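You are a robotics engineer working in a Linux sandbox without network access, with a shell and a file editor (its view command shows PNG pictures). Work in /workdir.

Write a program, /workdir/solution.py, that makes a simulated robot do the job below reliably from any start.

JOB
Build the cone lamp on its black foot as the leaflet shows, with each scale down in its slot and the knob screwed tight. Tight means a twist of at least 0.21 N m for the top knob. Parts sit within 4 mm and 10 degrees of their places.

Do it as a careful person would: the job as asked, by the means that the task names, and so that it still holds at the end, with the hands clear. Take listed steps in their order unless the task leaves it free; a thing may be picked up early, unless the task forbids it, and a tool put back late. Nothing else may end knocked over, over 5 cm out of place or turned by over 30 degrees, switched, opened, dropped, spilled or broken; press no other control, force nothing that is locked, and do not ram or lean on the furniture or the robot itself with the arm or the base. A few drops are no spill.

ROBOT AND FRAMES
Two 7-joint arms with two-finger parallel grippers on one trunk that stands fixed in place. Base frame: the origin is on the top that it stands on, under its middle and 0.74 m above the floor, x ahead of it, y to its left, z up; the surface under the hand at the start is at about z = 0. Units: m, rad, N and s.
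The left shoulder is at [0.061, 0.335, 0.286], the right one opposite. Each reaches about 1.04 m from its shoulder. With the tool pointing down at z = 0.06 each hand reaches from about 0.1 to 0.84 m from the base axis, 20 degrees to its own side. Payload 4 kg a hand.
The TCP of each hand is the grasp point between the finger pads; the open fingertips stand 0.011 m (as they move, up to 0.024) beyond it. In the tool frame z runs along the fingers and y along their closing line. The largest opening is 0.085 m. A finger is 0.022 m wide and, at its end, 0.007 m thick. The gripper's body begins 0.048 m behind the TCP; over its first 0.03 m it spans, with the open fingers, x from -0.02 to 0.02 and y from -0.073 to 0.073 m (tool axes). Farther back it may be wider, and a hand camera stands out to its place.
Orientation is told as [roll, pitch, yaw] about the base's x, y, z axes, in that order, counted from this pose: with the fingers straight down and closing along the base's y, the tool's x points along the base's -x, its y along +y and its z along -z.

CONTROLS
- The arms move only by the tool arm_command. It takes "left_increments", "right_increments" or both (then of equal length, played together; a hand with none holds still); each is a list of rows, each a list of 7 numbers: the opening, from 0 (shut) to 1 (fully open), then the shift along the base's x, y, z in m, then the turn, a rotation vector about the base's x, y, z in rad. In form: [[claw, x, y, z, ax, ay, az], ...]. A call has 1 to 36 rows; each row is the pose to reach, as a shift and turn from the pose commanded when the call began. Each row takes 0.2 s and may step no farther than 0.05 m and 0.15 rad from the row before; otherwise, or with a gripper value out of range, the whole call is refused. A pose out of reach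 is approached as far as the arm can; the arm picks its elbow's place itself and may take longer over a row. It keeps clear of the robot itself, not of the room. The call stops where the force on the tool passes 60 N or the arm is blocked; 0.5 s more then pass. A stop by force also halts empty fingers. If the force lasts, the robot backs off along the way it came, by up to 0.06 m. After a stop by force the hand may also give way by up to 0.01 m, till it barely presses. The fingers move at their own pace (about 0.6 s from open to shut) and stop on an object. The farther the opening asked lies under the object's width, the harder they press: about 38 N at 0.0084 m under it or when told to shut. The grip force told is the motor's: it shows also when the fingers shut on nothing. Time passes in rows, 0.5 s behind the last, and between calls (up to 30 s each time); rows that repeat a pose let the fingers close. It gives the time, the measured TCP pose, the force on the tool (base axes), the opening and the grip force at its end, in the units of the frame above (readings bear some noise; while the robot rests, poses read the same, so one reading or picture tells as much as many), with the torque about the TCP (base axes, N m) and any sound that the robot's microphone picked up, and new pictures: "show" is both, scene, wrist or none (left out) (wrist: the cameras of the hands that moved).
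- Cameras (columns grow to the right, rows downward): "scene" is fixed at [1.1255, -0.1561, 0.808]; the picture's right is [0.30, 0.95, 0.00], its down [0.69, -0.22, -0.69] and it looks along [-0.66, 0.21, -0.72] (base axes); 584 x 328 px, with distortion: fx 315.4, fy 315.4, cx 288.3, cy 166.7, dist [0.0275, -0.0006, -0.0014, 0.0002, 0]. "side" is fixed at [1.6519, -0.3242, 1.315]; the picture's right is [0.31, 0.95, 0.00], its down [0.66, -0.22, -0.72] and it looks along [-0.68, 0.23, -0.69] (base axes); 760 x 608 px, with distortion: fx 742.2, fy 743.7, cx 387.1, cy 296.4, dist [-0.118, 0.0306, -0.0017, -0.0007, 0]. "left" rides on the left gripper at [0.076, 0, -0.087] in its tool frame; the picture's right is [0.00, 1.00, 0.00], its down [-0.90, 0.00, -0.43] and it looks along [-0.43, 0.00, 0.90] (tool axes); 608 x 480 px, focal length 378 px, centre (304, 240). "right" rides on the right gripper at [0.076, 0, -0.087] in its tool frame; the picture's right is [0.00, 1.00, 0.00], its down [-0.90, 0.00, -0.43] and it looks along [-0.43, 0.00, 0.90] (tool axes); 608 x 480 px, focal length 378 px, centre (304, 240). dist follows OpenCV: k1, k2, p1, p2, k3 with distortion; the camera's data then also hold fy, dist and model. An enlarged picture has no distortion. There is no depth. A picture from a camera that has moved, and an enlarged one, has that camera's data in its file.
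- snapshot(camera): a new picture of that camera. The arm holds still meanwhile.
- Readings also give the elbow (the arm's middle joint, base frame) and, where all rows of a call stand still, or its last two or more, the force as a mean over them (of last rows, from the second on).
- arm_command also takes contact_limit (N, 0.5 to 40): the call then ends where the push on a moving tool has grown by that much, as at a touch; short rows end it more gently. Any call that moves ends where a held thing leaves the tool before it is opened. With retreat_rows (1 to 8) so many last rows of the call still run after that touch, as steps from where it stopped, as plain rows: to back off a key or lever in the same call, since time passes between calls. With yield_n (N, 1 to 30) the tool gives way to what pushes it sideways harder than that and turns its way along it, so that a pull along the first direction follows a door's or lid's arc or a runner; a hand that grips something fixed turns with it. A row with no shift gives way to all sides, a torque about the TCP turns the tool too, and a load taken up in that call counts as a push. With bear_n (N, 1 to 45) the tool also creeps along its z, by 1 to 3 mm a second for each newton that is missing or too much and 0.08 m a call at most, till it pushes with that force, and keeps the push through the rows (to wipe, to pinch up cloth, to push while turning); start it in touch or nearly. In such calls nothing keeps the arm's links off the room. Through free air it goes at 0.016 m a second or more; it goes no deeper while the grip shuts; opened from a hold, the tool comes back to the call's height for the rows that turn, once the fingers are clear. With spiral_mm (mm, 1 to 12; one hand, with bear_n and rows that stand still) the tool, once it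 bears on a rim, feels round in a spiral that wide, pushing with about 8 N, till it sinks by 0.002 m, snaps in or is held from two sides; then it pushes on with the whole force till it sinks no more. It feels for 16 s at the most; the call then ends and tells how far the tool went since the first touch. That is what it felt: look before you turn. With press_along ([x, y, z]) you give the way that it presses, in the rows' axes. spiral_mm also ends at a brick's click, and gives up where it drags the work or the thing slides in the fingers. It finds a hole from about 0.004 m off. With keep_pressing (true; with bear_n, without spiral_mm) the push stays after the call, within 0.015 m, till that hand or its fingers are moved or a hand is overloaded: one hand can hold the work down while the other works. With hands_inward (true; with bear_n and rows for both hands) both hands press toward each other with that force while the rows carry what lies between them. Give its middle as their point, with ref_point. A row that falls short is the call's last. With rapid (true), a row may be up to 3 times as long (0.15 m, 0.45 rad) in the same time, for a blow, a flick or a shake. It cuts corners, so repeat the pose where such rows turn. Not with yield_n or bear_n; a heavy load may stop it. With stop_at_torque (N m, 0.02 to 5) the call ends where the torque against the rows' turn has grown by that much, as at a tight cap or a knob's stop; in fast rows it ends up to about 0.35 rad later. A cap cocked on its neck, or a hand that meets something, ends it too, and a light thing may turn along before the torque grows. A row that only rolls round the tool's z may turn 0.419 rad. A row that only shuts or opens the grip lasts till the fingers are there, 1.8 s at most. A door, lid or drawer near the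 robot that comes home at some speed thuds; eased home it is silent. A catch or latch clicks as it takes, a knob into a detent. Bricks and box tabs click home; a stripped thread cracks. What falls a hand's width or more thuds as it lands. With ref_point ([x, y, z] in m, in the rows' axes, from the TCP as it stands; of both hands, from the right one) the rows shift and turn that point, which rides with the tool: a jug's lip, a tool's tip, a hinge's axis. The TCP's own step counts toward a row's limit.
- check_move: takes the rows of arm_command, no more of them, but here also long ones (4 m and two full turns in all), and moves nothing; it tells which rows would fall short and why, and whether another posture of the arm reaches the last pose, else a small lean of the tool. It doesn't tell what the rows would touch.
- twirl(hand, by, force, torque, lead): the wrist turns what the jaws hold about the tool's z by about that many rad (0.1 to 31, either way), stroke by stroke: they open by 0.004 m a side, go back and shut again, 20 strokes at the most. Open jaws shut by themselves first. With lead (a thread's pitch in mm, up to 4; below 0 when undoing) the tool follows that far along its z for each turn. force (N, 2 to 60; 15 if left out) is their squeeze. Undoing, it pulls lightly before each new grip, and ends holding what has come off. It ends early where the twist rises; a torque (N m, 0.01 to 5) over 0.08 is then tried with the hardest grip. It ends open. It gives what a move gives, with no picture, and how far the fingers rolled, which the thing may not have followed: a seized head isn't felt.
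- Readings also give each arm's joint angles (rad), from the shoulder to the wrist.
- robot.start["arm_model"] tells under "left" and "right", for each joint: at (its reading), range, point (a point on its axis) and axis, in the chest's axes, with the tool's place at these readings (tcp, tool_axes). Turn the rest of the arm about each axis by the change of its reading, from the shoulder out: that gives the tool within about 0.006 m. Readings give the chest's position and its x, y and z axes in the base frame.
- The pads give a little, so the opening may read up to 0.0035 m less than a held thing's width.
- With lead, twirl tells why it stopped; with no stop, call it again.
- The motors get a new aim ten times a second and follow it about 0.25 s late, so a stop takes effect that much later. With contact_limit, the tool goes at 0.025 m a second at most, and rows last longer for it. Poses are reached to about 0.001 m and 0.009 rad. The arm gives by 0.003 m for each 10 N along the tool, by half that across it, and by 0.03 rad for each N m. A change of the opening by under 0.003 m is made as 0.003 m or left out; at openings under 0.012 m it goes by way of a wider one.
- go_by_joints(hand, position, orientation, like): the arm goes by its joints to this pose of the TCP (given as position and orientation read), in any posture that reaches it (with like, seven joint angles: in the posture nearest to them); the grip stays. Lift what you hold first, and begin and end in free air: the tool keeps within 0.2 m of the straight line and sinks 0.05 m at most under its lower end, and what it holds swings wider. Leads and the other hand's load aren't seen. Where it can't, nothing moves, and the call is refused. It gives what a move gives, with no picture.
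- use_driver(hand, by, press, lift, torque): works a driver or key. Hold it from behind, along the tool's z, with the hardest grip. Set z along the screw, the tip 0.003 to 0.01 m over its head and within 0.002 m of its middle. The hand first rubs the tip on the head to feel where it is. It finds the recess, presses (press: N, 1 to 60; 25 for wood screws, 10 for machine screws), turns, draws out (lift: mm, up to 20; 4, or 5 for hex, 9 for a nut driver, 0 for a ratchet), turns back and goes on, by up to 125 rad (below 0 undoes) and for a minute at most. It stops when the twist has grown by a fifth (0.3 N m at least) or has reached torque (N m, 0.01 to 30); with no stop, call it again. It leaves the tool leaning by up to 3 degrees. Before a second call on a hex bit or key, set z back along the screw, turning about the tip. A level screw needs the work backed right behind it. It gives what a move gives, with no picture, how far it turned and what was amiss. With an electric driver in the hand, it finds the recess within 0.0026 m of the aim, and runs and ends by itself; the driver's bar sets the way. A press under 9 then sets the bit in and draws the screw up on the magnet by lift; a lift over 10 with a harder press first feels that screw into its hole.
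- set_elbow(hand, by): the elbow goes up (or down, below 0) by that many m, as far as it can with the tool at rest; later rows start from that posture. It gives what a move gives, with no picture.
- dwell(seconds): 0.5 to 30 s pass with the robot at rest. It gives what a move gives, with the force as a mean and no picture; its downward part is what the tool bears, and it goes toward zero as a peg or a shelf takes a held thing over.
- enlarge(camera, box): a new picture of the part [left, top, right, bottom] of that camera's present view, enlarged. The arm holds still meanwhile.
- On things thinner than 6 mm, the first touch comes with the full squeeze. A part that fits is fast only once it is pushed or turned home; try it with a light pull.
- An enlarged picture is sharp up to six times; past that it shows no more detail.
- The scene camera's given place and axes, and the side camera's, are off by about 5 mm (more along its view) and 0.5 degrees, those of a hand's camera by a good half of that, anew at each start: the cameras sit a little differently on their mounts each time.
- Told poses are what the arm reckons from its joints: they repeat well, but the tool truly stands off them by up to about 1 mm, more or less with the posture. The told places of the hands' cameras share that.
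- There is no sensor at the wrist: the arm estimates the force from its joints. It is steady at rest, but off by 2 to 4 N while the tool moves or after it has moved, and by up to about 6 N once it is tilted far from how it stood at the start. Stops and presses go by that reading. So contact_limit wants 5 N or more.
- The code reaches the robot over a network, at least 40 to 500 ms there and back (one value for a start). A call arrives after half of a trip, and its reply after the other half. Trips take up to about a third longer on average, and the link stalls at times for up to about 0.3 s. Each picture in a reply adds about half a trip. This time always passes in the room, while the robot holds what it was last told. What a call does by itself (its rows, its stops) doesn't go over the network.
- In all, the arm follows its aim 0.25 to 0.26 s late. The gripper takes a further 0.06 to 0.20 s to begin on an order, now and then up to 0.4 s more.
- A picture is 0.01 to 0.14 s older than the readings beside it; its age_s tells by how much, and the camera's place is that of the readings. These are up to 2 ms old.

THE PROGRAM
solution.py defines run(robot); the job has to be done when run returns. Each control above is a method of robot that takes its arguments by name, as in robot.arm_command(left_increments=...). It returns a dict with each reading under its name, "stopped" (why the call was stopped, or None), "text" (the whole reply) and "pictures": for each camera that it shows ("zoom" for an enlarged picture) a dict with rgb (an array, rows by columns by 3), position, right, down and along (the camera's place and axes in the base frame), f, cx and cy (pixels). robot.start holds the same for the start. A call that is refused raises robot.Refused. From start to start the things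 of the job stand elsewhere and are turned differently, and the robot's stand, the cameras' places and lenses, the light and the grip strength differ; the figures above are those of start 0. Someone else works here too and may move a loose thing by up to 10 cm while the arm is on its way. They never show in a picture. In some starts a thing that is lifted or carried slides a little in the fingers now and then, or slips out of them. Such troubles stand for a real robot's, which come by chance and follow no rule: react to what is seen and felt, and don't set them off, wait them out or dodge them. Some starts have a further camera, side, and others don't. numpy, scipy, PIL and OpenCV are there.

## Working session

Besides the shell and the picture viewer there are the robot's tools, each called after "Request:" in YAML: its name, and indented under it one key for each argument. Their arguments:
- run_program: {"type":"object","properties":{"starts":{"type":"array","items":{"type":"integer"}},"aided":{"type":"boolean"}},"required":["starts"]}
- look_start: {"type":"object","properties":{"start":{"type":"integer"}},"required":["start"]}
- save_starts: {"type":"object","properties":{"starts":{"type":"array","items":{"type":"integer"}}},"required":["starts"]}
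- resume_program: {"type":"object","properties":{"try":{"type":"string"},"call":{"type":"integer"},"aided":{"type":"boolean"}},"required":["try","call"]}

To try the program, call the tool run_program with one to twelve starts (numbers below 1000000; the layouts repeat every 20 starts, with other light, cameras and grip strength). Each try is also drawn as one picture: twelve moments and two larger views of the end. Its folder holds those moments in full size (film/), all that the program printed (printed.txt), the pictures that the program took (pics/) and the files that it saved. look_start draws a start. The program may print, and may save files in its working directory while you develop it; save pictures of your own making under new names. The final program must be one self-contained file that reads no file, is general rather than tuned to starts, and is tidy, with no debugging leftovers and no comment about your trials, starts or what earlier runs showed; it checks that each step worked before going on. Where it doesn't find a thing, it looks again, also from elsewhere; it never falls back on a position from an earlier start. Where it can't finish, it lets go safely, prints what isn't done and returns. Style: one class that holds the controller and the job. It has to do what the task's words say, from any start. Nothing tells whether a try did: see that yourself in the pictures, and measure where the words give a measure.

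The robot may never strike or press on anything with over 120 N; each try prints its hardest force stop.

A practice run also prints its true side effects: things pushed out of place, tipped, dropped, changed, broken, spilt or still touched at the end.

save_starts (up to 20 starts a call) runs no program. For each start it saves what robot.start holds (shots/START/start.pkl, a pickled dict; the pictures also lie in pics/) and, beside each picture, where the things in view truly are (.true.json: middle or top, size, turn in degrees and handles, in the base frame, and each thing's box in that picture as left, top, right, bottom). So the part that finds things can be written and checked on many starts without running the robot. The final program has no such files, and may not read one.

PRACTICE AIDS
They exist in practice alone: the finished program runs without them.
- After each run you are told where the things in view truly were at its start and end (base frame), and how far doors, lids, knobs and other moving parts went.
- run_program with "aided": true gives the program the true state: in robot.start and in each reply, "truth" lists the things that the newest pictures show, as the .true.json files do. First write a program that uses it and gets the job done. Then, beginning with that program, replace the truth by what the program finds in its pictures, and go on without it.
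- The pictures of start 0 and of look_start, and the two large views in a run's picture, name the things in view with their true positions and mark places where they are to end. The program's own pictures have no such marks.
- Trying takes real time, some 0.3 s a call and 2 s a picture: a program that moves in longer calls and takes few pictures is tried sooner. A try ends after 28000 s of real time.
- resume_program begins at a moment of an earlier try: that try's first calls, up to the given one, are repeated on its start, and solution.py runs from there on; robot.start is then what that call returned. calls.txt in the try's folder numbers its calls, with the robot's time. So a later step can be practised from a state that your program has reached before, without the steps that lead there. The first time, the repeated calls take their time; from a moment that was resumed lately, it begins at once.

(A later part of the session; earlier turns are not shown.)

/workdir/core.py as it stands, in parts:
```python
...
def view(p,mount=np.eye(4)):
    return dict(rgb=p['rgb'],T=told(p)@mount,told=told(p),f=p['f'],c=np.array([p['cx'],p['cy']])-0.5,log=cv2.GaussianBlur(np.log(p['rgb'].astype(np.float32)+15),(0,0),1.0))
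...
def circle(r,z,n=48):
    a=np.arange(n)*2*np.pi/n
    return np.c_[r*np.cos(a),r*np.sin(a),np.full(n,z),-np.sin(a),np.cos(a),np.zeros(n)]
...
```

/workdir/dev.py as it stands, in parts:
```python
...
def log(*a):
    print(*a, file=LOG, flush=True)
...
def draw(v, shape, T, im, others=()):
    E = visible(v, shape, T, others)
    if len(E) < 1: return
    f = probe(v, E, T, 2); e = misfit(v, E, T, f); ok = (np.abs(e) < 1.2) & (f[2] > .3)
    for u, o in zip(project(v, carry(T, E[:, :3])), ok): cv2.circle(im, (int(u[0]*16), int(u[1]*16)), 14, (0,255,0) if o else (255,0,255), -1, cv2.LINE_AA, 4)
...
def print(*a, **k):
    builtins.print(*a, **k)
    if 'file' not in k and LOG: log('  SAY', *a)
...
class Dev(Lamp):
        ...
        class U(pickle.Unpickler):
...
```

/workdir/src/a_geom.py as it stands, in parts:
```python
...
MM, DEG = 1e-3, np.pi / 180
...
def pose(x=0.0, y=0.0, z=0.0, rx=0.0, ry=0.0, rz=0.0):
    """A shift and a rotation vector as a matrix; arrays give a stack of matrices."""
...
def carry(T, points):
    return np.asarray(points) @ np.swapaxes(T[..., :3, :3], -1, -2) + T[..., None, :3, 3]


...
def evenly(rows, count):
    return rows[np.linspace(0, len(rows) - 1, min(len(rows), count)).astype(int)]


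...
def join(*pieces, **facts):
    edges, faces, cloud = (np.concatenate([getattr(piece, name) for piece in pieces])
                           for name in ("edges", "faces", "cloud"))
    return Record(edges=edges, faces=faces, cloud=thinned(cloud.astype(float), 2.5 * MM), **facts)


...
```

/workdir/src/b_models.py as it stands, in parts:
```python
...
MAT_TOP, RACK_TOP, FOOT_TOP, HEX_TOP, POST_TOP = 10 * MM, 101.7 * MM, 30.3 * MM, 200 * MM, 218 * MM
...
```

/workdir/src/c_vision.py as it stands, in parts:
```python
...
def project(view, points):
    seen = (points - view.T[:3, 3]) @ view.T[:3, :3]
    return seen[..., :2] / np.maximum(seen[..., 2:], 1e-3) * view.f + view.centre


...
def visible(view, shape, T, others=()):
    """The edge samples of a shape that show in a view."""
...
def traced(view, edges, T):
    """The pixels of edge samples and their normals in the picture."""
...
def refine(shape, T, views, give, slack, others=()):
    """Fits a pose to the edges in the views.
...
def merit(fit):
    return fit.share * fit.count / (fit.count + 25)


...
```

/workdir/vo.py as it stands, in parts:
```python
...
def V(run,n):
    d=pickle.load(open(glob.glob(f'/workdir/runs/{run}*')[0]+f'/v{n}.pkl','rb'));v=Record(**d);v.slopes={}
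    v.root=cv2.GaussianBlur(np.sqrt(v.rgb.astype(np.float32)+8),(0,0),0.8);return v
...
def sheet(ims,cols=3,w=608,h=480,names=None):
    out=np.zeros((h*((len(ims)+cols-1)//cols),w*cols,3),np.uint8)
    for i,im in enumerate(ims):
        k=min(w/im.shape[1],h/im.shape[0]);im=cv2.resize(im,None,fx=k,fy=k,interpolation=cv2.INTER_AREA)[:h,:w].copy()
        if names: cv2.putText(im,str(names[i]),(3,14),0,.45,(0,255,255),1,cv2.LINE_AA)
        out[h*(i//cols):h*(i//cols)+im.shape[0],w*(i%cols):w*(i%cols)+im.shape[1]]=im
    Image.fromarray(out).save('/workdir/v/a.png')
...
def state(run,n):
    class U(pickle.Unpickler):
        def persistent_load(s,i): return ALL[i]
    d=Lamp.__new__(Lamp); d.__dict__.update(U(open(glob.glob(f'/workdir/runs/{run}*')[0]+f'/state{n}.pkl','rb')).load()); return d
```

```bash
cd /workdir && cat dev.py x2.py dv.py vo.py ed.py; ls runs | tail -30; nproc; free -g
```

```text
# ======== DEV
import sys, time, traceback, pickle, os
from PIL import Image
np.set_printoptions(precision=1, suppress=True, linewidth=200)
LOG = None
def log(*a):
    print(*a, file=LOG, flush=True)
def six(T): return np.r_[twist(T)[:3] * 1000, twist(T)[3:] / DEG]
def where(T): return f"{(T[:3,3]*1000).round(1)} yaw {heading(T)/DEG:.1f} lean {lean(T)/DEG:.1f}"
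def draw(v, shape, T, im, others=()):
    E = visible(v, shape, T, others)
    if len(E) < 1: return
    f = probe(v, E, T, 2); e = misfit(v, E, T, f); ok = (np.abs(e) < 1.2) & (f[2] > .3)
    for u, o in zip(project(v, carry(T, E[:, :3])), ok): cv2.circle(im, (int(u[0]*16), int(u[1]*16)), 14, (0,255,0) if o else (255,0,255), -1, cv2.LINE_AA, 4)
import builtins
def print(*a, **k):
    builtins.print(*a, **k)
    if 'file' not in k and LOG: log('  SAY', *a)
_refine, _locate, _detect = refine, locate, detect
DEPTH = [0]
def _wrap(f, tag):
    def g(shape, *a, **k):
        DEPTH[0] += 1
        try: r = f(shape, *a, **k)
        finally: DEPTH[0] -= 1
        if DEPTH[0] == 0 and LOG and shape is not POST_TIP and not (shape is FOOT_RIM and tag != 'detect'):
            views = a[0] if tag == 'detect' else a[1]
            d = where(r.T) if tag == 'detect' else six(inv(a[0]) @ r.T)
            log(f"    {tag} {getattr(shape,'name','held')} v{views[-1].n} {d} share {r.share:.2f} n {r.count}")
            others = a[-1] if isinstance(a[-1], list) else ()
            for v in views:
                if not hasattr(v, 'im'): v.im = (255*(v.rgb/255.)**(1/1.4)).astype(np.uint8)
                if tag != 'locate' or hasattr(shape, 'name'):
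                    draw(v, shape, r.T, v.im, others)
                Image.fromarray(v.im).save(f'v{v.n}.jpg', quality=88)
        return r
    return g
refine, locate, detect = _wrap(_refine, 'refine'), _wrap(_locate, 'locate'), _wrap(_detect, 'detect')
ALL = [FOOT, SLEEVE, KNOB, LEAFLET, *RINGS, *SCALES, *(r.board for r in RACKS)]
class Dev(Lamp):
    calls = 0; nv = 0
    def call(self, control, **k):
        r = Lamp.call(self, control, **k); self.calls += 1
        if control == 'arm_command':
            h = self.hands['right_increments' in k]
            print(self.calls, h.name, *r[h.name + '_joint angles'], '|', *r[h.name + '_position'], '|', *posture(h.shoulder, self.tcp(h)).round(2), '|', *r[h.name + '_elbow'], file=JOINTS, flush=True)
        extra = [l for l in r['text'].split('\n') if l.strip() and not l.startswith(('left_', 'right_', 'chest', 't:', 'left joints', 'right joints', 'stopped in row', 'hardest press'))]
        if control not in ('snapshot', 'enlarge') and (r.get('stopped') or extra): log(f"      #{self.calls} {control} {(r.get('stopped') or '').replace('the force on the tool changed by as much as was asked; the commanded pose now lies on the row'+chr(39)+'s line, as far along as the tool got','touch')} {extra}")
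        return r
    def save(self):
        class P(pickle.Pickler):
            def persistent_id(s, o): return next((i for i, x in enumerate(ALL) if o is x), None)
        with open(f'state{self.calls}.pkl', 'wb') as f: P(f).dump({k: v for k, v in self.__dict__.items() if k not in ('robot', 'readings', 'cpu')})
    def restore(self, path):
        class U(pickle.Unpickler):
            def persistent_load(s, i): return ALL[i]
        self.__dict__.update(U(open(path, 'rb')).load())
    def look(self, hand, *things, **k):
        v = Lamp.look(self, hand, *things, **k); self.nv += 1; v.n = self.nv
        pickle.dump(dict(rgb=v.rgb, T=v.T, told=v.told, f=v.f, centre=v.centre, fingers=v.fingers, tcp=self.tcp(hand), hand=hand.name, hold=hand.hold if hand.load else None,
                         things=[(t.shape.name, t.T) for t in self.things]), open(f'v{v.n}.pkl', 'wb'))
        return v
    def feel(self, hand, goal, *a, **k):
        r = Lamp.feel(self, hand, goal, *a, **k); T = self.tcp(hand)
        log(f"    feel #{self.calls} {r} off {(T[:3,3]-goal[:3,3])*1000} F {np.array(self.readings[hand.name+'_force'])} M {np.array(self.readings[hand.name+'_wrist_torque'])*10}")
        return r
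    def grasp(self, hand, *a):
        r = Lamp.grasp(self, hand, *a)
        log(f"    grip {r} w {self.width(hand)*1000:.1f} f {self.readings[hand.name+'_finger_force']} F {np.array(self.readings[hand.name+'_force'])}")
        return r
    def plan(self, part, *a, **k):
        p = Lamp.plan(self, part, *a, **k)
        if sys._getframe(1).f_code.co_name not in ('take', 'make_reachable', 'set_aside'): pass
        elif p.cost < np.inf: log(f"   plan {part.shape.name} at {where(part.T)}: {p.hand.name} cost {p.cost:.1f} tool lean {180-lean(part.T@p.grip)/DEG:.0f} lift {p.lift*1000} posture {posture(p.hand.shoulder, part.T@p.grip)[3:]}")
        else: log(f"   plan {part.shape.name} at {where(part.T)}: none")
        return p
    def calibrate(self, hand):
        Lamp.calibrate(self, hand); log(f"  cal {hand.name} mount {twist(hand.mount)*1000} post {where(self.foot.T)}")
def _step(name):
    def g(self, *a, **k):
        log(f"{name} {a[0].shape.name if a and hasattr(a[0],'shape') and hasattr(a[0].shape,'name') else ''} #{self.calls} t={self.readings['t']:.0f} cpu={time.process_time()-self.cpu:.0f}")
        if name in ('thread', 'insert_scale', 'set_knob', 'tighten_knob', 'review', 'clear_round_foot'): self.save()
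        return getattr(Lamp, name)(self, *a, **k)
    setattr(Dev, name, g)
for _n in STEPS: _step(_n)
def run(robot):
    global LOG, JOINTS
    JOINTS = open('joints.txt', 'w')
    cv2.setNumThreads(1); LOG = open('log.txt', 'w')
    d = Dev(robot); d.cpu = time.process_time()
    try: MAIN(d)
    except Exception: log(traceback.format_exc()); print('EXC', traceback.format_exc().strip().split('\n')[-1])
    log(f"end #{d.calls} t={d.readings['t']:.0f} cpu={time.process_time()-d.cpu:.0f}")
def MAIN(d):
    d.survey(); d.save()
    rng=np.random.default_rng(int(abs(d.knob.T[0,3])*1e6))
    low=int(os.getcwd().rstrip('/').split('start')[-1])%2==0 if 'start' in os.getcwd() else rng.random()<.5
    log('mode low',low,os.getcwd())
    j=rng.integers(2); order=[d.scales[0][k] for k in ((0,2,4),(1,3,5))[j]]+[d.scales[1][k] for k in ((1,3,5),(0,2,4))[j]]+[d.scales[2][k] for k in (0,2)]
    for k,s in enumerate(order):
        try:
            plan=d.plan(s,s.T[None],0.02); hand=plan.hand; lift=pose(*plan.lift)
            d.travel(hand, lift@s.T@plan.grip, plan.grips.width+PLAY); d.inspect(hand,s)
            if not d.grasp(hand,s,plan.grips,plan.grip,lift): continue
            h=rng.uniform(.011,.07) if low else rng.uniform(.08,.22)
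            d.glide(hand,pose(z=h)@hand.aim)
            if not low:
                goal=(d.foot.T-s.T)[:2,3]*rng.uniform(0,.7)
                d.glide(hand,pose(*goal,max(0,.2-h))@hand.aim)
            log('DROP',s.shape.name,round(h*1000),where(s.T))
            hand.load=None; d.set_fingers(hand,0.016); d.things=[t for t in d.things if t is not s]
            d.set_fingers(hand,WIDEST); log('  view',d.nv+1)
            d.look_round(np.r_[s.T[:2,3],0.05]); log('  top view',d.nv); d.save(); log('  state',d.calls)
        except RuntimeError as e: log('ERR',e)
    d.overviews(OVERVIEWS)
from vo import *
import re
def drops(s):
    L=open(f'/workdir/runs/030_start{s}/log.txt').read()
    return [(m[0],int(m[1]),np.array(m[2].split(),float)/1000,float(m[3]),int(m[4]),int(m[5])) for m in re.findall(r'DROP (\w+ scale) (\d+) \[(.*?)\] yaw (\S+).*?view (\d+).*?top view (\d+)',L,re.S)]
if __name__=='__main__':
    ims=[];names=[]
    for s in sys.argv[2:]:
        for name,h,p,yaw,a,b in drops(s):
            v=V(f'030_start{s}',b); u=project(v,np.array([[p[0],p[1],.06]]))[0].astype(int); r=int(sys.argv[1])
            im=np.pad((255*(v.rgb/255.)**.75).astype(np.uint8),((r,r),(r,r),(0,0)))[max(u[1],0):u[1]+2*r,max(u[0],0):u[0]+2*r]
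            ims.append(cv2.resize(im,(240,240),interpolation=cv2.INTER_CUBIC));names.append(f'{s} {name[:3]} {h} v{b}')
    sheet(ims,8,240,240,names)
"""offline access to the views that dev.py saved"""
import os
os.environ["OPENBLAS_NUM_THREADS"]="1"
import pickle,glob,sys
from PIL import Image
exec(compile(''.join(open(f).read() for f in sorted(glob.glob('/workdir/src/[a-e]_*.py'))),'src','exec'))
np.set_printoptions(precision=2,suppress=True,linewidth=200);cv2.setNumThreads(1)
SHAPES={s.name:s for s in(FOOT,SLEEVE,KNOB,*RINGS,*SCALES,LEAFLET,RACKS[0].board)}
def V(run,n):
    d=pickle.load(open(glob.glob(f'/workdir/runs/{run}*')[0]+f'/v{n}.pkl','rb'));v=Record(**d);v.slopes={}
    v.root=cv2.GaussianBlur(np.sqrt(v.rgb.astype(np.float32)+8),(0,0),0.8);return v
def six(T): return np.r_[twist(T)[:3]*1000,twist(T)[3:]/DEG]
def where(T): return f"{(T[:3,3]*1000).round(1)} yaw {heading(T)/DEG:.1f} lean {lean(T)/DEG:.1f}"
def draw(v,shape,T,im=None,gain=1.4,others=(),r=14):
    if im is None: im=(255*(v.rgb/255.)**(1/gain)).astype(np.uint8)
    E=visible(v,shape,T,others)
    if len(E)<1: return im
    f=probe(v,E,T,2);e=misfit(v,E,T,f);ok=(np.abs(e)<1.2)&(f[2]>.3)
    for u,o in zip(project(v,carry(T,E[:,:3])),ok): cv2.circle(im,(int(u[0]*16),int(u[1]*16)),r,(0,255,0) if o else (255,0,255),-1,cv2.LINE_AA,4)
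    return im
def sheet(ims,cols=3,w=608,h=480,names=None):
    out=np.zeros((h*((len(ims)+cols-1)//cols),w*cols,3),np.uint8)
    for i,im in enumerate(ims):
        k=min(w/im.shape[1],h/im.shape[0]);im=cv2.resize(im,None,fx=k,fy=k,interpolation=cv2.INTER_AREA)[:h,:w].copy()
        if names: cv2.putText(im,str(names[i]),(3,14),0,.45,(0,255,255),1,cv2.LINE_AA)
        out[h*(i//cols):h*(i//cols)+im.shape[0],w*(i%cols):w*(i%cols)+im.shape[1]]=im
    Image.fromarray(out).save('/workdir/v/a.png')
def fitparams(make,p0,views,Ts,free,reach=(2,1,.6,.4),others=()):
    """make(p)->shape with the same number of edges; Ts one per view or a single one; free: indices of pose coords"""
    p=np.array(p0,float);n=len(p);one=not isinstance(Ts,list);Ts=[Ts] if one else Ts
    for r in reach:
        S=make(p);dE=[]
        for i in range(n):
            q=p.copy();q[i]+=1e-4;dE.append((make(q).edges-S.edges)/1e-4)
        dE=np.array(dE);obs=[]
        S.edges=np.c_[S.edges,np.arange(len(S.edges))]
        for k,v in enumerate(views):
            T=Ts[0 if one else k];E=visible(v,S,T,others)
            if len(E)<8: continue
            idx=E[:,13].astype(int);E=E[:,:13];f=probe(v,E,T,max(2,r*MM*resolution(v,T)));obs.append((v,0 if one else k,idx,f))
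        def P(x,k):
            s=np.zeros(6);s[free]=x[n+k*len(free):n+(k+1)*len(free)]*1e-3;return Ts[k]@pose(*s)
        def res(x):
            E=S.edges[:,:13]+np.tensordot(x[:n],dE,1)
            return np.concatenate([misfit(v,E[idx],P(x,k),f)*f[2]/np.sqrt(f[2]**2+.5) for v,k,idx,f in obs]+[x[:n]*.05])
        x=least_squares(res,np.zeros(n+len(free)*len(Ts)),loss='cauchy',f_scale=.7).x;p+=x[:n];Ts=[P(x,k) for k in range(len(Ts))]
    return p,(Ts[0] if one else Ts)
ALL = [FOOT, SLEEVE, KNOB, LEAFLET, *RINGS, *SCALES, *(r.board for r in RACKS)]
def state(run,n):
    class U(pickle.Unpickler):
        def persistent_load(s,i): return ALL[i]
    d=Lamp.__new__(Lamp); d.__dict__.update(U(open(glob.glob(f'/workdir/runs/{run}*')[0]+f'/state{n}.pkl','rb')).load()); return d
def sub(path, old, new, n=1):
    s=open(path).read(); assert s.count(old)>=1, (path, old); assert n==0 or s.count(old)==n, (path, old, s.count(old)); open(path,'w').write(s.replace(old,new))
def cut(path, first, upto, new):
    s=open(path).read(); a=s.index(first); b=s.index(upto,a) if upto else len(s); open(path,'w').write(s[:a]+new+s[b:])
A,B,C,D,E='src/a_geom.py','src/b_models.py','src/c_vision.py','src/d_arm.py','src/e_job.py'
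024_start5
024_start7
024_start8
024_start9
025_start13
026_start7
027_start7
028_start7
029_start10
029_start14
029_start15
029_start17
029_start18
029_start19
029_start24
029_start25
029_start27
029_start32
029_start33
029_start6
030_start0
030_start1
030_start2
030_start4
030_start7
030_start9
031_start20
031_start21
031_start22
031_start29
2
               total        used        free      shared  buff/cache   available
Mem:               3           0           3           0           0           3
Swap:              0           0           0
```

```bash
cd /workdir && cat > dv.py <<'EOF'
from vo import *
import re
def drops(s):
    L=open(glob.glob(f'/workdir/runs/03[1-9]_start{s}/log.txt')[0]).read()
    return [Record(s=s,run=f'031_start{s}',name=m[0],h=int(m[1]),p=np.array(m[2].split(),float)/1000,yaw=float(m[3]),a=int(m[4]),b=int(m[5]),state=int(m[6])) for m in re.findall(r'DROP (\w+ scale) (\d+) \[(.*?)\] yaw (\S+).*?view (\d+).*?top view (\d+).*?state (\d+)',L,re.S)]
if __name__=='__main__':
    ims=[];names=[]
    s=sys.argv[1]
    for d in drops(s)[int(sys.argv[2]):int(sys.argv[3])]:
        for n in range(d.a,d.a+4):
            if n>d.b: ims.append(np.zeros((10,10,3),np.uint8));names.append('');continue
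            v=V(d.run,n); im=(255*(v.rgb/255.)**.75).astype(np.uint8)
            ims.append(im[80:400,104:504]);names.append(f'{s} {d.name[:3]} {d.h} v{n}')
    sheet(ims,4,400,320,names)
EOF
for s in 20 22 21 29; do grep -E "DROP|view|ERR|state" runs/031_start$s/log.txt | grep -v locate | paste -sd' ' | sed 's/DROP/\nDROP/g' | cut -c1-140; done; python dv.py 20 0 4
```

```text
DROP large scale 18 [ 685.1 -218.7  120.3] yaw 135.1 lean 0.3   view 17   top view 18   state 78 
DROP large scale 63 [ 638.  -314.1  165.4] yaw -44.6 lean 0.3   view 20   top view 23   state 103 
DROP large scale 52 [ 778.8 -172.3  154.6] yaw -44.9 lean 0.2   view 25   top view 26   state 122 
DROP medium scale 29 [294.5 312.  131.6] yaw 134.8 lean 0.9   view 28   top view 31   state 149 
DROP medium scale 37 [153.5 171.9 138.7] yaw 134.9 lean 1.1   view 33   top view 36   state 178 
DROP medium scale 49 [247.1 218.3 151.4] yaw -45.0 lean 0.8   view 38   top view 41   state 204 
DROP small scale 14 [272.4  52.9 115.1] yaw -45.0 lean 0.6   view 43   top view 46   state 237 
DROP small scale 44 [413.5 193.3 146.3] yaw -45.2 lean 0.5   view 48   top view 51   state 262

DROP large scale 26 [ 754.9 -147.5  128.2] yaw 134.7 lean 0.2   view 17   top view 18   state 79 
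DROP large scale 43 [ 613.1 -289.1  145.2] yaw 134.7 lean 0.2   view 20   top view 23   state 106 
DROP large scale 63 [ 707.6 -242.   164.9] yaw -45.2 lean 0.1   view 25   top view 26   state 125 
DROP medium scale 56 [224.4 240.7 159. ] yaw 134.9 lean 0.9   view 28   top view 31   state 153 
DROP medium scale 23 [177.6 147.2 125.2] yaw -45.0 lean 1.0   view 33   top view 36   state 176 
DROP medium scale 14 [318.9 288.6 116.2] yaw -45.0 lean 0.7   view 38   top view 41   state 205 
DROP small scale 67 [272.2  52.5 167.8] yaw -45.1 lean 0.8   view 43   top view 46   state 238 
DROP small scale 31 [413.7 193.3 132.4] yaw -45.2 lean 0.5   view 48   top view 51   state 263

DROP large scale 193 [ 680.  -213.4  301. ] yaw 135.0 lean 0.4   view 17   top view 20   state 91 
DROP large scale 199 [ 624.9 -294.5  301.4] yaw -45.0 lean 0.1   view 22   top view 25   state 119 
DROP large scale 160 [ 672.7 -127.4  294.5] yaw -45.0 lean 0.4   view 27   top view 28   state 139 
DROP medium scale 207 [323.4 242.2 309.7] yaw 135.0 lean 1.1   view 30   top view 33   state 169 
DROP medium scale 134 [241.  111.3 302.7] yaw 135.0 lean 1.2   view 35   top view 38   state 195 
DROP medium scale 206 [262.2 201.2 308.8] yaw -45.0 lean 0.6   view 40   top view 43   state 223 
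DROP small scale 194 [349.3  16.5 300.9] yaw -45.0 lean 0.5   view 45   top view 48   state 255 
DROP small scale 95 [422.5 121.2 302.4] yaw -45.2 lean 0.4   view 50   top view 53   state 282

DROP large scale 154 [ 548.5 -112.8  301.9] yaw 135.1 lean 0.3   view 17   top view 20   state 86 
DROP large scale 215 [ 572.4 -220.7  316.7] yaw -45.2 lean 0.7   view 22   top view 25   state 114 
DROP large scale 113 [ 639.1 -112.   302.6] yaw -45.2 lean 0.3   view 27   top view 30   state 140 
DROP medium scale 200 [392.3  80.  302.5] yaw 135.4 lean 1.2   view 32   top view 35   state 175 
DROP medium scale 134 [197.5 140.5 302.8] yaw 134.8 lean 1.0   view 37   top view 40   state 199 
DROP medium scale 131 [342.8  95.2 301.8] yaw -45.0 lean 0.7   view 42   top view 45   state 228 
DROP small scale 155 [294.   43.1 302.2] yaw -47.7 lean 0.6   view 47   top view 50   state 263 
DROP small scale 118 [429.5  47.8 301.7] yaw -45.1 lean 0.4   view 52   top view 55   state 295
```

View /workdir/v/a.png

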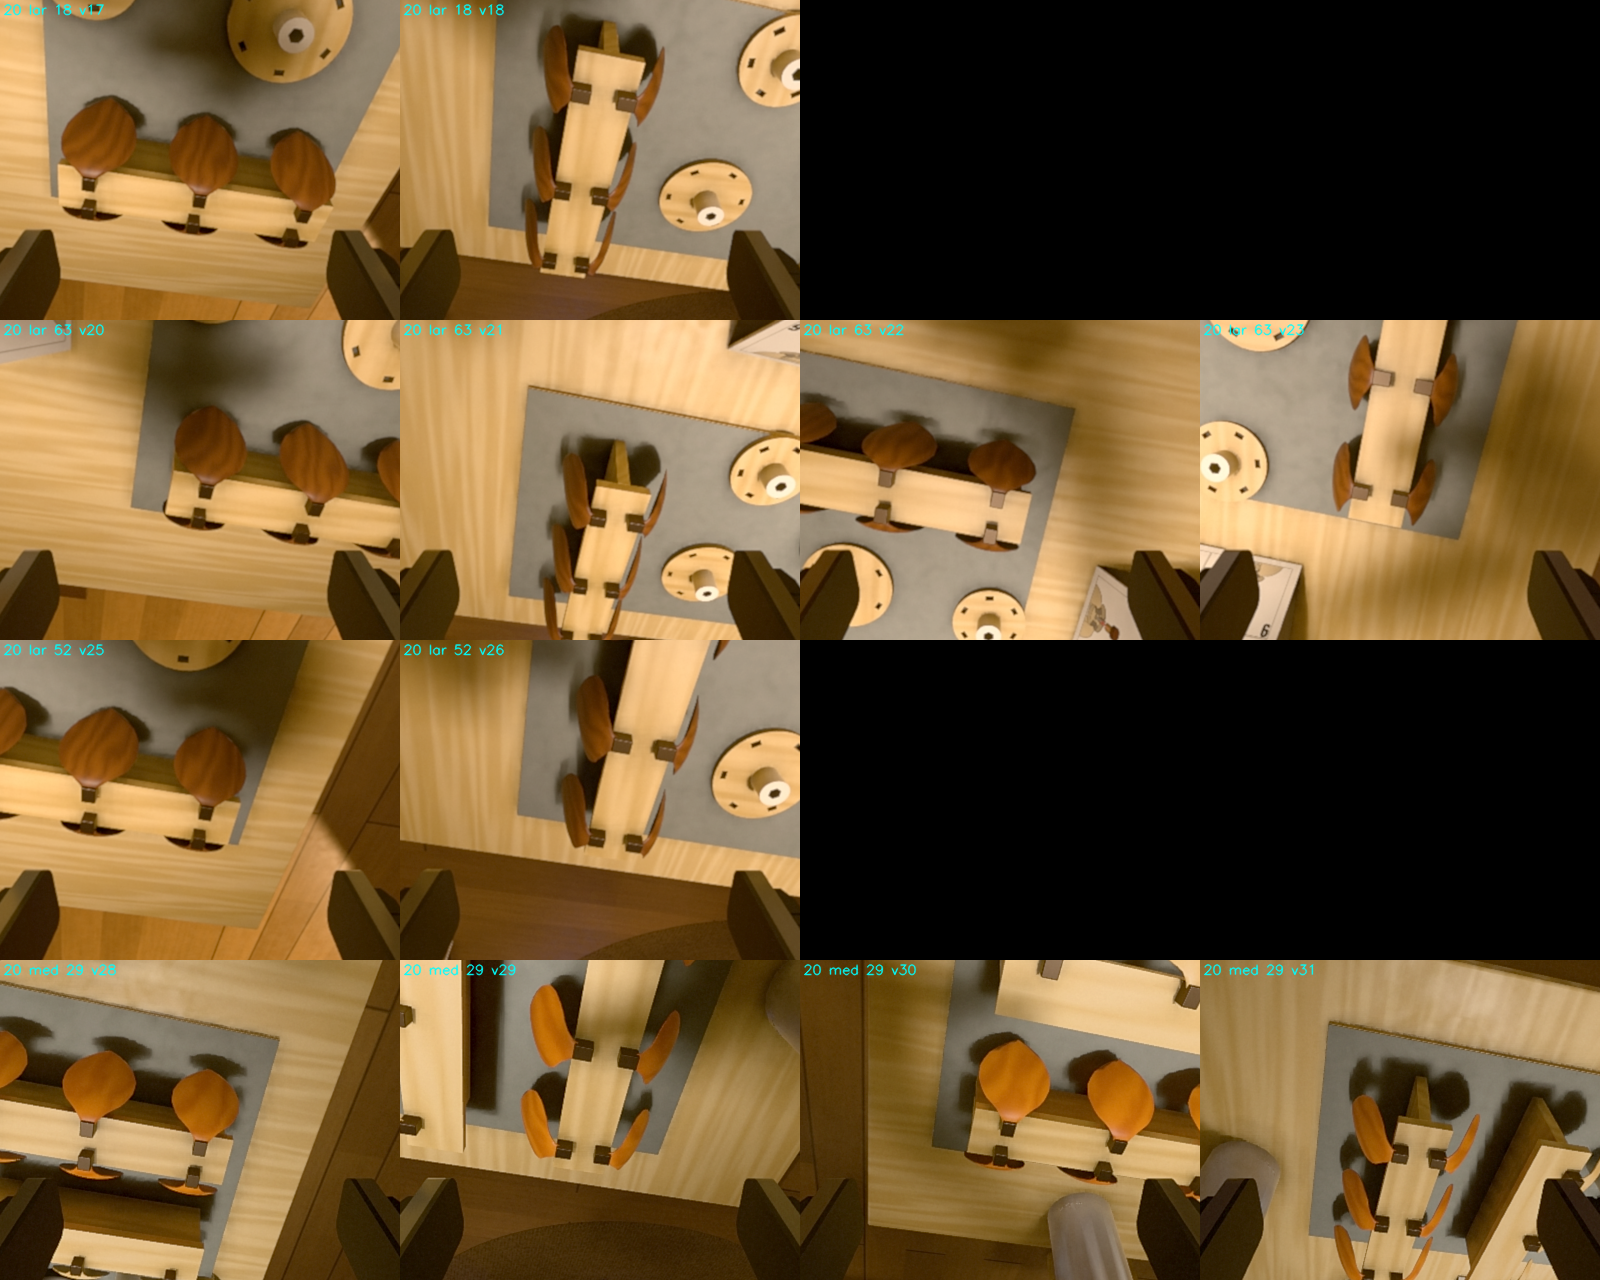

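```bash
cd /workdir && cat > dv2.py <<'EOF'
from dv import *
ims=[];names=[]
for s in sys.argv[1:]:
    for d in drops(s):
        n=d.a if d.b-d.a<3 else d.a+1
        for n in (d.a, d.b):
            v=V(d.run,n); im=(255*(v.rgb/255.)**.75).astype(np.uint8)
            ims.append(im[60:380,104:504]);names.append(f'{s} {d.name[:3]} {d.h} v{n}')
sheet(ims,4,400,320,names)
EOF
python dv2.py 21
```

```text
(no output)
```

View /workdir/v/a.png

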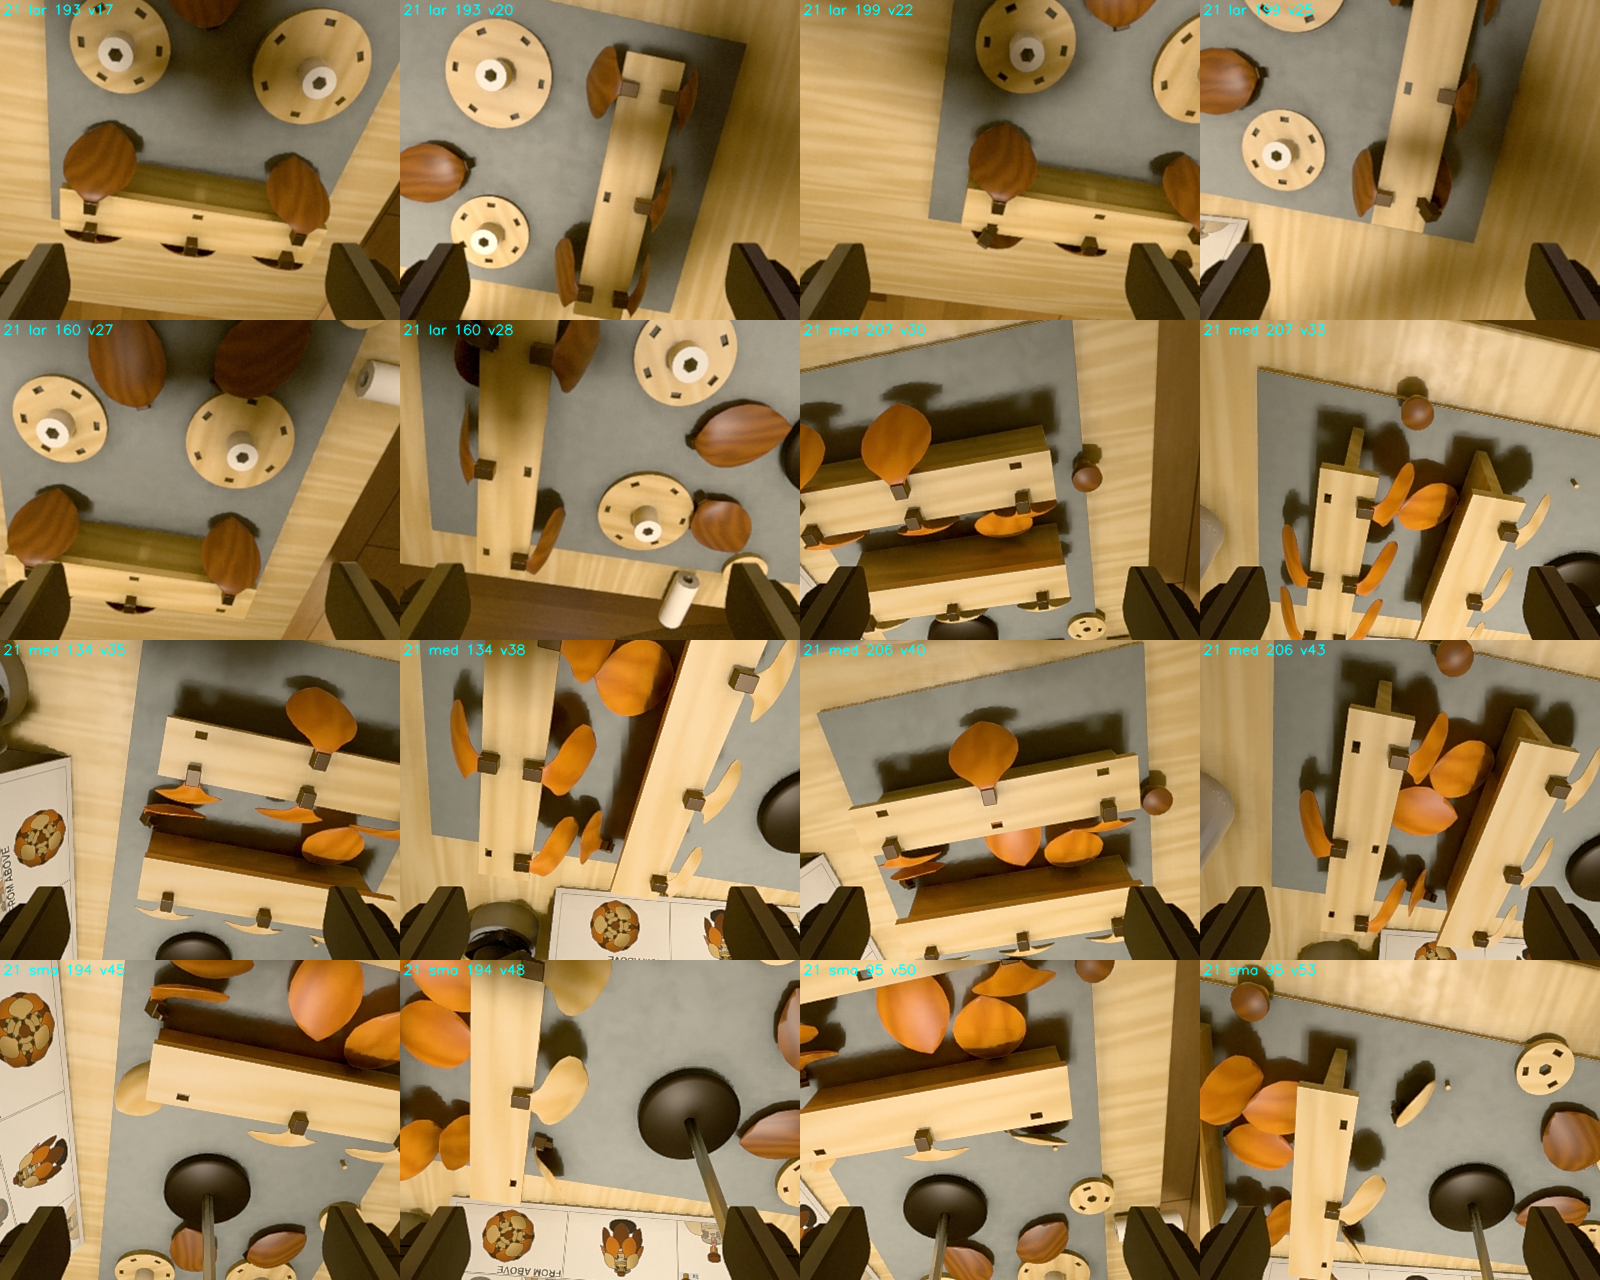

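```bash
cd /workdir && ls runs/031_start21 | grep -v -E '^(v|state)[0-9]'
cat > t11.py <<'EOF'
from dv import *
import time
def strange_edges(view, things):
    slopes=[cv2.Sobel(view.root, cv2.CV_32F, k, 1-k) for k in (1,0)]
    best=(slopes[0]**2+slopes[1]**2).argmax(-1)[...,None]
    gx,gy=(np.take_along_axis(s,best,-1)[...,0] for s in slopes)
    edges=cv2.Canny(np.int16(gx*100),np.int16(gy*100),150,300,L2gradient=True)
    screens=[carry(t.T,t.shape.faces) for t in things]
    for t in things:
        for u in project(view,carry(t.T,visible(view,t.shape,t.T,screens)[:,:3])): cv2.circle(edges,np.int32(u+.5),3,0,-1)
    return edges,np.arctan2(gy,gx)
if __name__=='__main__':
    ims=[]
    for s,k in ((21,0),(21,3),(21,6)):
        d=drops(s)[k];st=state(d.run,d.state)
        for n in (d.a,d.b):
            v=V(d.run,n);t0=time.time();e,a=strange_edges(v,st.things);print(time.time()-t0)
            im=(255*(v.rgb/255.)**.75).astype(np.uint8);im[e>0]=(0,255,255);ims.append(im)
    sheet(ims,3)
EOF
python t11.py
```

```text
calls.txt
film
film.png
joints.txt
log.txt
pics
printed.txt
solution.py
0.0295102596282959
0.031029462814331055
0.03692197799682617
0.03191995620727539
0.03146505355834961
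0.027858972549438477
```

View /workdir/v/a.png

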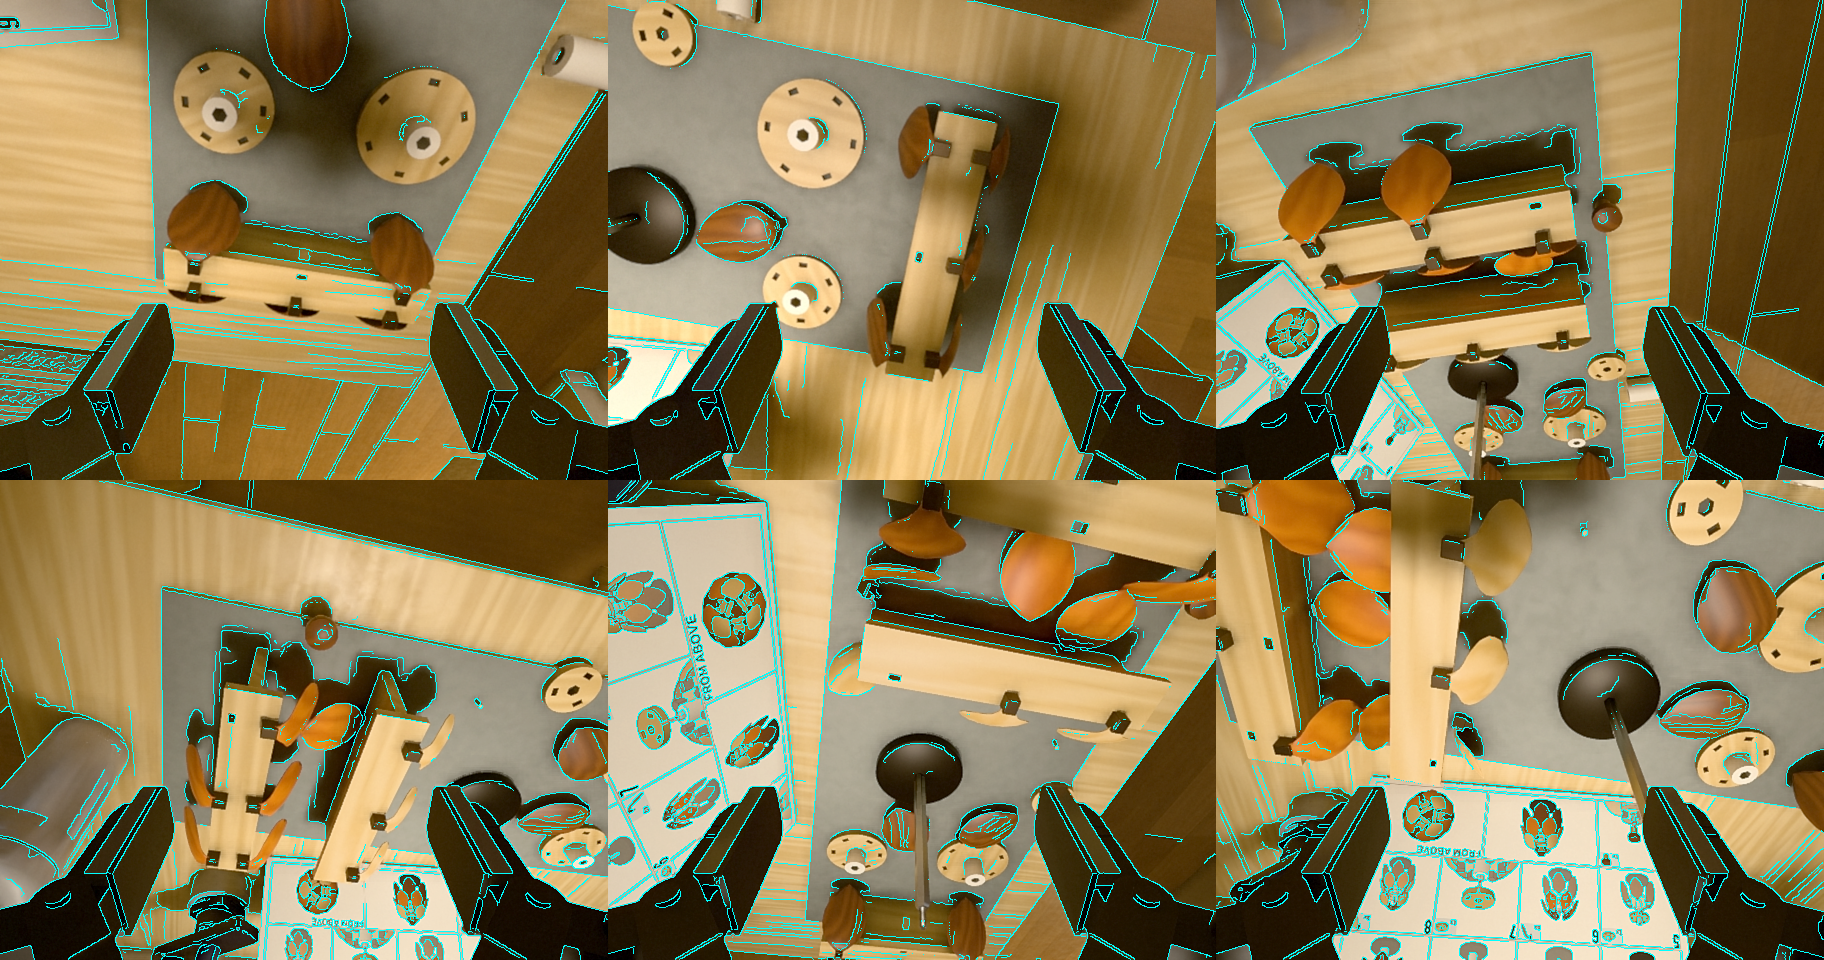

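```bash
cd /workdir && cat > t11.py <<'EOF'
from dv import *
import time
def strange_edges(view, things):
    """For eight directions, how many pixels it is to an edge that no known thing accounts for."""
    slopes=np.array([cv2.Sobel(view.root, cv2.CV_32F, k, 1-k) for k in (1,0)])
    gx,gy=np.take_along_axis(slopes,(slopes**2).sum(0).argmax(-1)[None,...,None],-1)[...,0]
    edges=cv2.Canny(np.int16(gx*100),np.int16(gy*100),120,250,L2gradient=True)
    screens=[carry(t.T,t.shape.faces) for t in things]
    for t in things:
        for u in project(view,carry(t.T,visible(view,t.shape,t.T,screens)[:,:3])): cv2.circle(edges,np.int32(u+.5),3,0,-1)
    angle=np.arctan2(gy,gx)
    return [cv2.distanceTransform(np.uint8((edges==0)|(np.cos(2*(angle-k*np.pi/8))<0.8)),cv2.DIST_L2,3) for k in range(8)]
def nearness(dist,slack):
    near=np.array([np.exp(-0.5*(d/slack)**2) for d in dist])
    return np.pad(near-cv2.GaussianBlur(near.mean(0),(0,0),3*slack+6),((0,0),(1,1),(1,1)))
def score(view,table,edges,poses):
    out=[]
    for chunk in np.array_split(poses,len(poses)//2000+1):
        pixels,normal=traced(view,edges,chunk)
        k=np.int32(np.arctan2(normal[...,1],normal[...,0])*(8/np.pi)+8.5)%8
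        c,r=np.moveaxis(np.int32(np.clip(pixels+1.5,0,np.float32([609,481]))),-1,0)
        out.append(table[k,r,c].mean(1))
    return np.concatenate(out)
def tumbled(shape,views,near,origin,things,N=200000,seed=0):
    rng=np.random.default_rng(seed)
    dists=[strange_edges(v,things) for v in views]
    rim=shape.edges[~shape.edges[:,6:12].any(1)]
    rim=np.r_[evenly(rim[rim[:,0]>0.0095],26),evenly(rim[rim[:,0]<=0.0095],6)]
    mid=rim[:,:3].mean(0);rim=rim-np.r_[mid,np.zeros(10)];cloud=evenly(shape.cloud,60)-mid
    poses=pose(0,0,0,*Rotation.random(N,random_state=seed).as_rotvec().T)
    poses[:,:3,3]=np.c_[near[:2]+rng.normal(0,.06,(N,2)),MAT_TOP-(poses[:,2,:3]@cloud.T).min(1)]
    hang=origin@pose(*(rng.normal(0,1,(N//10,6))*(.008,.008,.004,.2,.5,.3)).T)@pose(*mid)
    groups=[poses,hang];fits=[]
    for poses in groups:
      for slack,keep in ((9,3000),(7,2000),(5,1000),(4,500),(3,300),(2,300),(1.5,100)):
        s=sum(score(v,nearness(d,slack),rim,poses) for v,d in zip(views,dists))
        o=np.argsort(-s)
        cells=np.round(poses[o,:3,3]/.015);rank=np.sort(np.unique(np.c_[cells,np.round(poses[o,:3,0]*1.5),np.round(poses[o,:3,2]*1.5)],axis=0,return_index=True)[1])
        best=poses[o[rank[:keep//3]]];top=s[o[rank[:5]]]
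        poses=np.repeat(best,30000//len(best)//(1+(slack<5)),0);j=rng.normal(0,1,(len(poses),6))*np.r_[[.5e-3]*3,[.016]*3]*slack
        j[::len(poses)//len(best)]=0;poses=poses@pose(*j.T)
      others=[carry(t.T,t.shape.faces) for t in things]
      fits+=[refine(shape,T@pose(*-mid),views,(.005,.005,.005,.1,.1,.1),3*MM,others) for T in best[:4]]
      for f,t in zip(fits[-4:],top): f.s=t
    return sorted(fits,key=merit,reverse=True)
def euler(T): return Rotation.from_matrix(T[:3,:3]).as_euler('ZYX',degrees=True).round()
if __name__=='__main__':
    ims=[];names=[];res={}
    for s in sys.argv[1:]:
        found=[]
        for d in drops(s):
            st=state(d.run,d.state);views=[V(d.run,n) for n in range(d.a,d.b+1)];shape=SHAPES[d.name]
            v0=V(d.run,d.a-1);prev=[T for n,T in v0.things if n==d.name];now=[t.T for t in st.things if t.shape is shape]
            origin=max(prev,key=lambda T:min([norm(T[:3,3]-U[:3,3]) for U in now]+[9]))
            t0=time.time();fits=tumbled(shape,views,d.p,origin,st.things+found);f=fits[0]
            print(s,d.name,d.h,f'{time.time()-t0:.0f}s',len(views),(f.T[:3,3]*1000).round(),'from',((f.T[:2,3]-d.p[:2])*1000).round(),euler(f.T),[(round(merit(x),2),round(float(x.s),2)) for x in fits[:4]],flush=True)
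            others=[carry(t.T,t.shape.faces) for t in st.things+found]
            for v in sorted(views,key=lambda v:-len(visible(v,shape,f.T,others)))[:2]:
                im=draw(v,shape,f.T,others=others);u=project(v,carry(f.T,shape.cloud).mean(0)[None])[0].astype(int).clip(0,(607,479))
                ims.append(cv2.resize(np.pad(im,((80,80),(80,80),(0,0)))[u[1]:u[1]+160,u[0]:u[0]+160],None,fx=2,fy=2,interpolation=cv2.INTER_CUBIC));names.append(f'{s} {d.name[:3]} {d.h} {merit(f):.2f}')
            if merit(f)>.3: found.append(Record(shape=shape,T=f.T))
            res[(s,d.state)]=f
    sheet(ims,8,220,220,names);pickle.dump(res,open('tumb_'+'_'.join(sys.argv[1:])+'.pkl','wb'))
EOF
time python t11.py 21 29
```

```text
21 large scale 193 6s 4 [ 553. -117.   14.] from [-127.   97.] [160. -71.  -2.] [(np.float64(0.73), 2.12), (np.float64(0.73), 2.15), (np.float64(0.73), 2.16), (np.float64(0.73), 2.14)]
21 large scale 199 6s 4 [ 640. -316.  107.] from [ 15. -21.] [-43.  38.  27.] [(np.float64(0.51), 1.23), (np.float64(0.51), 1.2), (np.float64(0.32), 1.75), (np.float64(0.31), 1.78)]
21 large scale 160 4s 2 [584. -40.  14.] from [-89.  88.] [ 97. -70.  -2.] [(np.float64(0.63), 1.12), (np.float64(0.62), 1.21), (np.float64(0.62), 1.21), (np.float64(0.62), 1.11)]
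21 medium scale 207 6s 4 [364. 199.  16.] from [ 41. -43.] [ 22. -88. 109.] [(np.float64(0.66), 1.53), (np.float64(0.28), 1.47), (np.float64(0.27), 1.52), (np.float64(0.24), 1.51)]
21 medium scale 134 6s 4 [221.  59.  23.] from [-20. -52.] [ 120.    1. -139.] [(np.float64(0.65), 1.91), (np.float64(0.65), 1.93), (np.float64(0.65), 1.9), (np.float64(0.65), 1.93)]
21 medium scale 206 6s 4 [258. 214.  15.] from [-5. 13.] [-39. -71.   2.] [(np.float64(0.76), 1.84), (np.float64(0.75), 1.81), (np.float64(0.75), 1.72), (np.float64(0.61), 1.7)]
21 small scale 194 6s 4 [282.  31.  16.] from [-68.  15.] [-144.  -38.   89.] [(np.float64(0.57), 2.04), (np.float64(0.57), 1.9), (np.float64(0.4), 1.57), (np.float64(0.4), 1.59)]
21 small scale 95 7s 4 [432. 139.  17.] from [10. 18.] [-18. -39.  90.] [(np.float64(0.72), 2.24), (np.float64(0.72), 2.2), (np.float64(0.72), 2.4), (np.float64(0.72), 2.25)]
29 large scale 154 7s 4 [ 624. -192.   21.] from [ 76. -79.] [-96.  -1. 142.] [(np.float64(0.6), 1.96), (np.float64(0.58), 1.88), (np.float64(0.46), 1.5), (np.float64(0.4), 1.44)]
29 large scale 215 7s 4 [ 519. -148.   24.] from [-54.  73.] [105. -70.   2.] [(np.float64(0.73), 2.33), (np.float64(0.73), 2.2), (np.float64(0.73), 2.37), (np.float64(0.73), 2.29)]
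29 large scale 113 6s 4 [577. -30.  17.] from [-62.  82.] [ 34. -49. -87.] [(np.float64(0.7), 1.79), (np.float64(0.7), 1.93), (np.float64(0.7), 1.88), (np.float64(0.4), 1.79)]
29 medium scale 200 6s 4 [533. -33.  25.] from [ 141. -113.] [ -57.   37. -179.] [(np.float64(0.55), 1.52), (np.float64(0.32), 1.51), (np.float64(0.31), 1.51), (np.float64(0.31), 1.55)]
29 medium scale 134 6s 4 [256.  98.  18.] from [ 58. -42.] [ 88. -35. -91.] [(np.float64(0.61), 1.41), (np.float64(0.6), 1.38), (np.float64(0.6), 1.37), (np.float64(0.22), 0.98)]
29 medium scale 131 7s 4 [299. -26.  26.] from [ -44. -121.] [-175.   38.  180.] [(np.float64(0.62), 1.83), (np.float64(0.62), 1.99), (np.float64(0.55), 1.76), (np.float64(0.55), 1.68)]
29 small scale 155 6s 4 [297.  43.  17.] from [3. 0.] [-57. -30.  -1.] [(np.float64(0.76), 2.2), (np.float64(0.76), 2.08), (np.float64(0.76), 2.02), (np.float64(0.52), 1.92)]
29 small scale 118 6s 4 [409.  67.  25.] from [-21.  19.] [144. -18. 180.] [(np.float64(0.72), 1.75), (np.float64(0.72), 2.06), (np.float64(0.72), 2.12), (np.float64(0.72), 2.21)]
real	1m40.859s
user	1m39.780s
sys	0m1.032s
```

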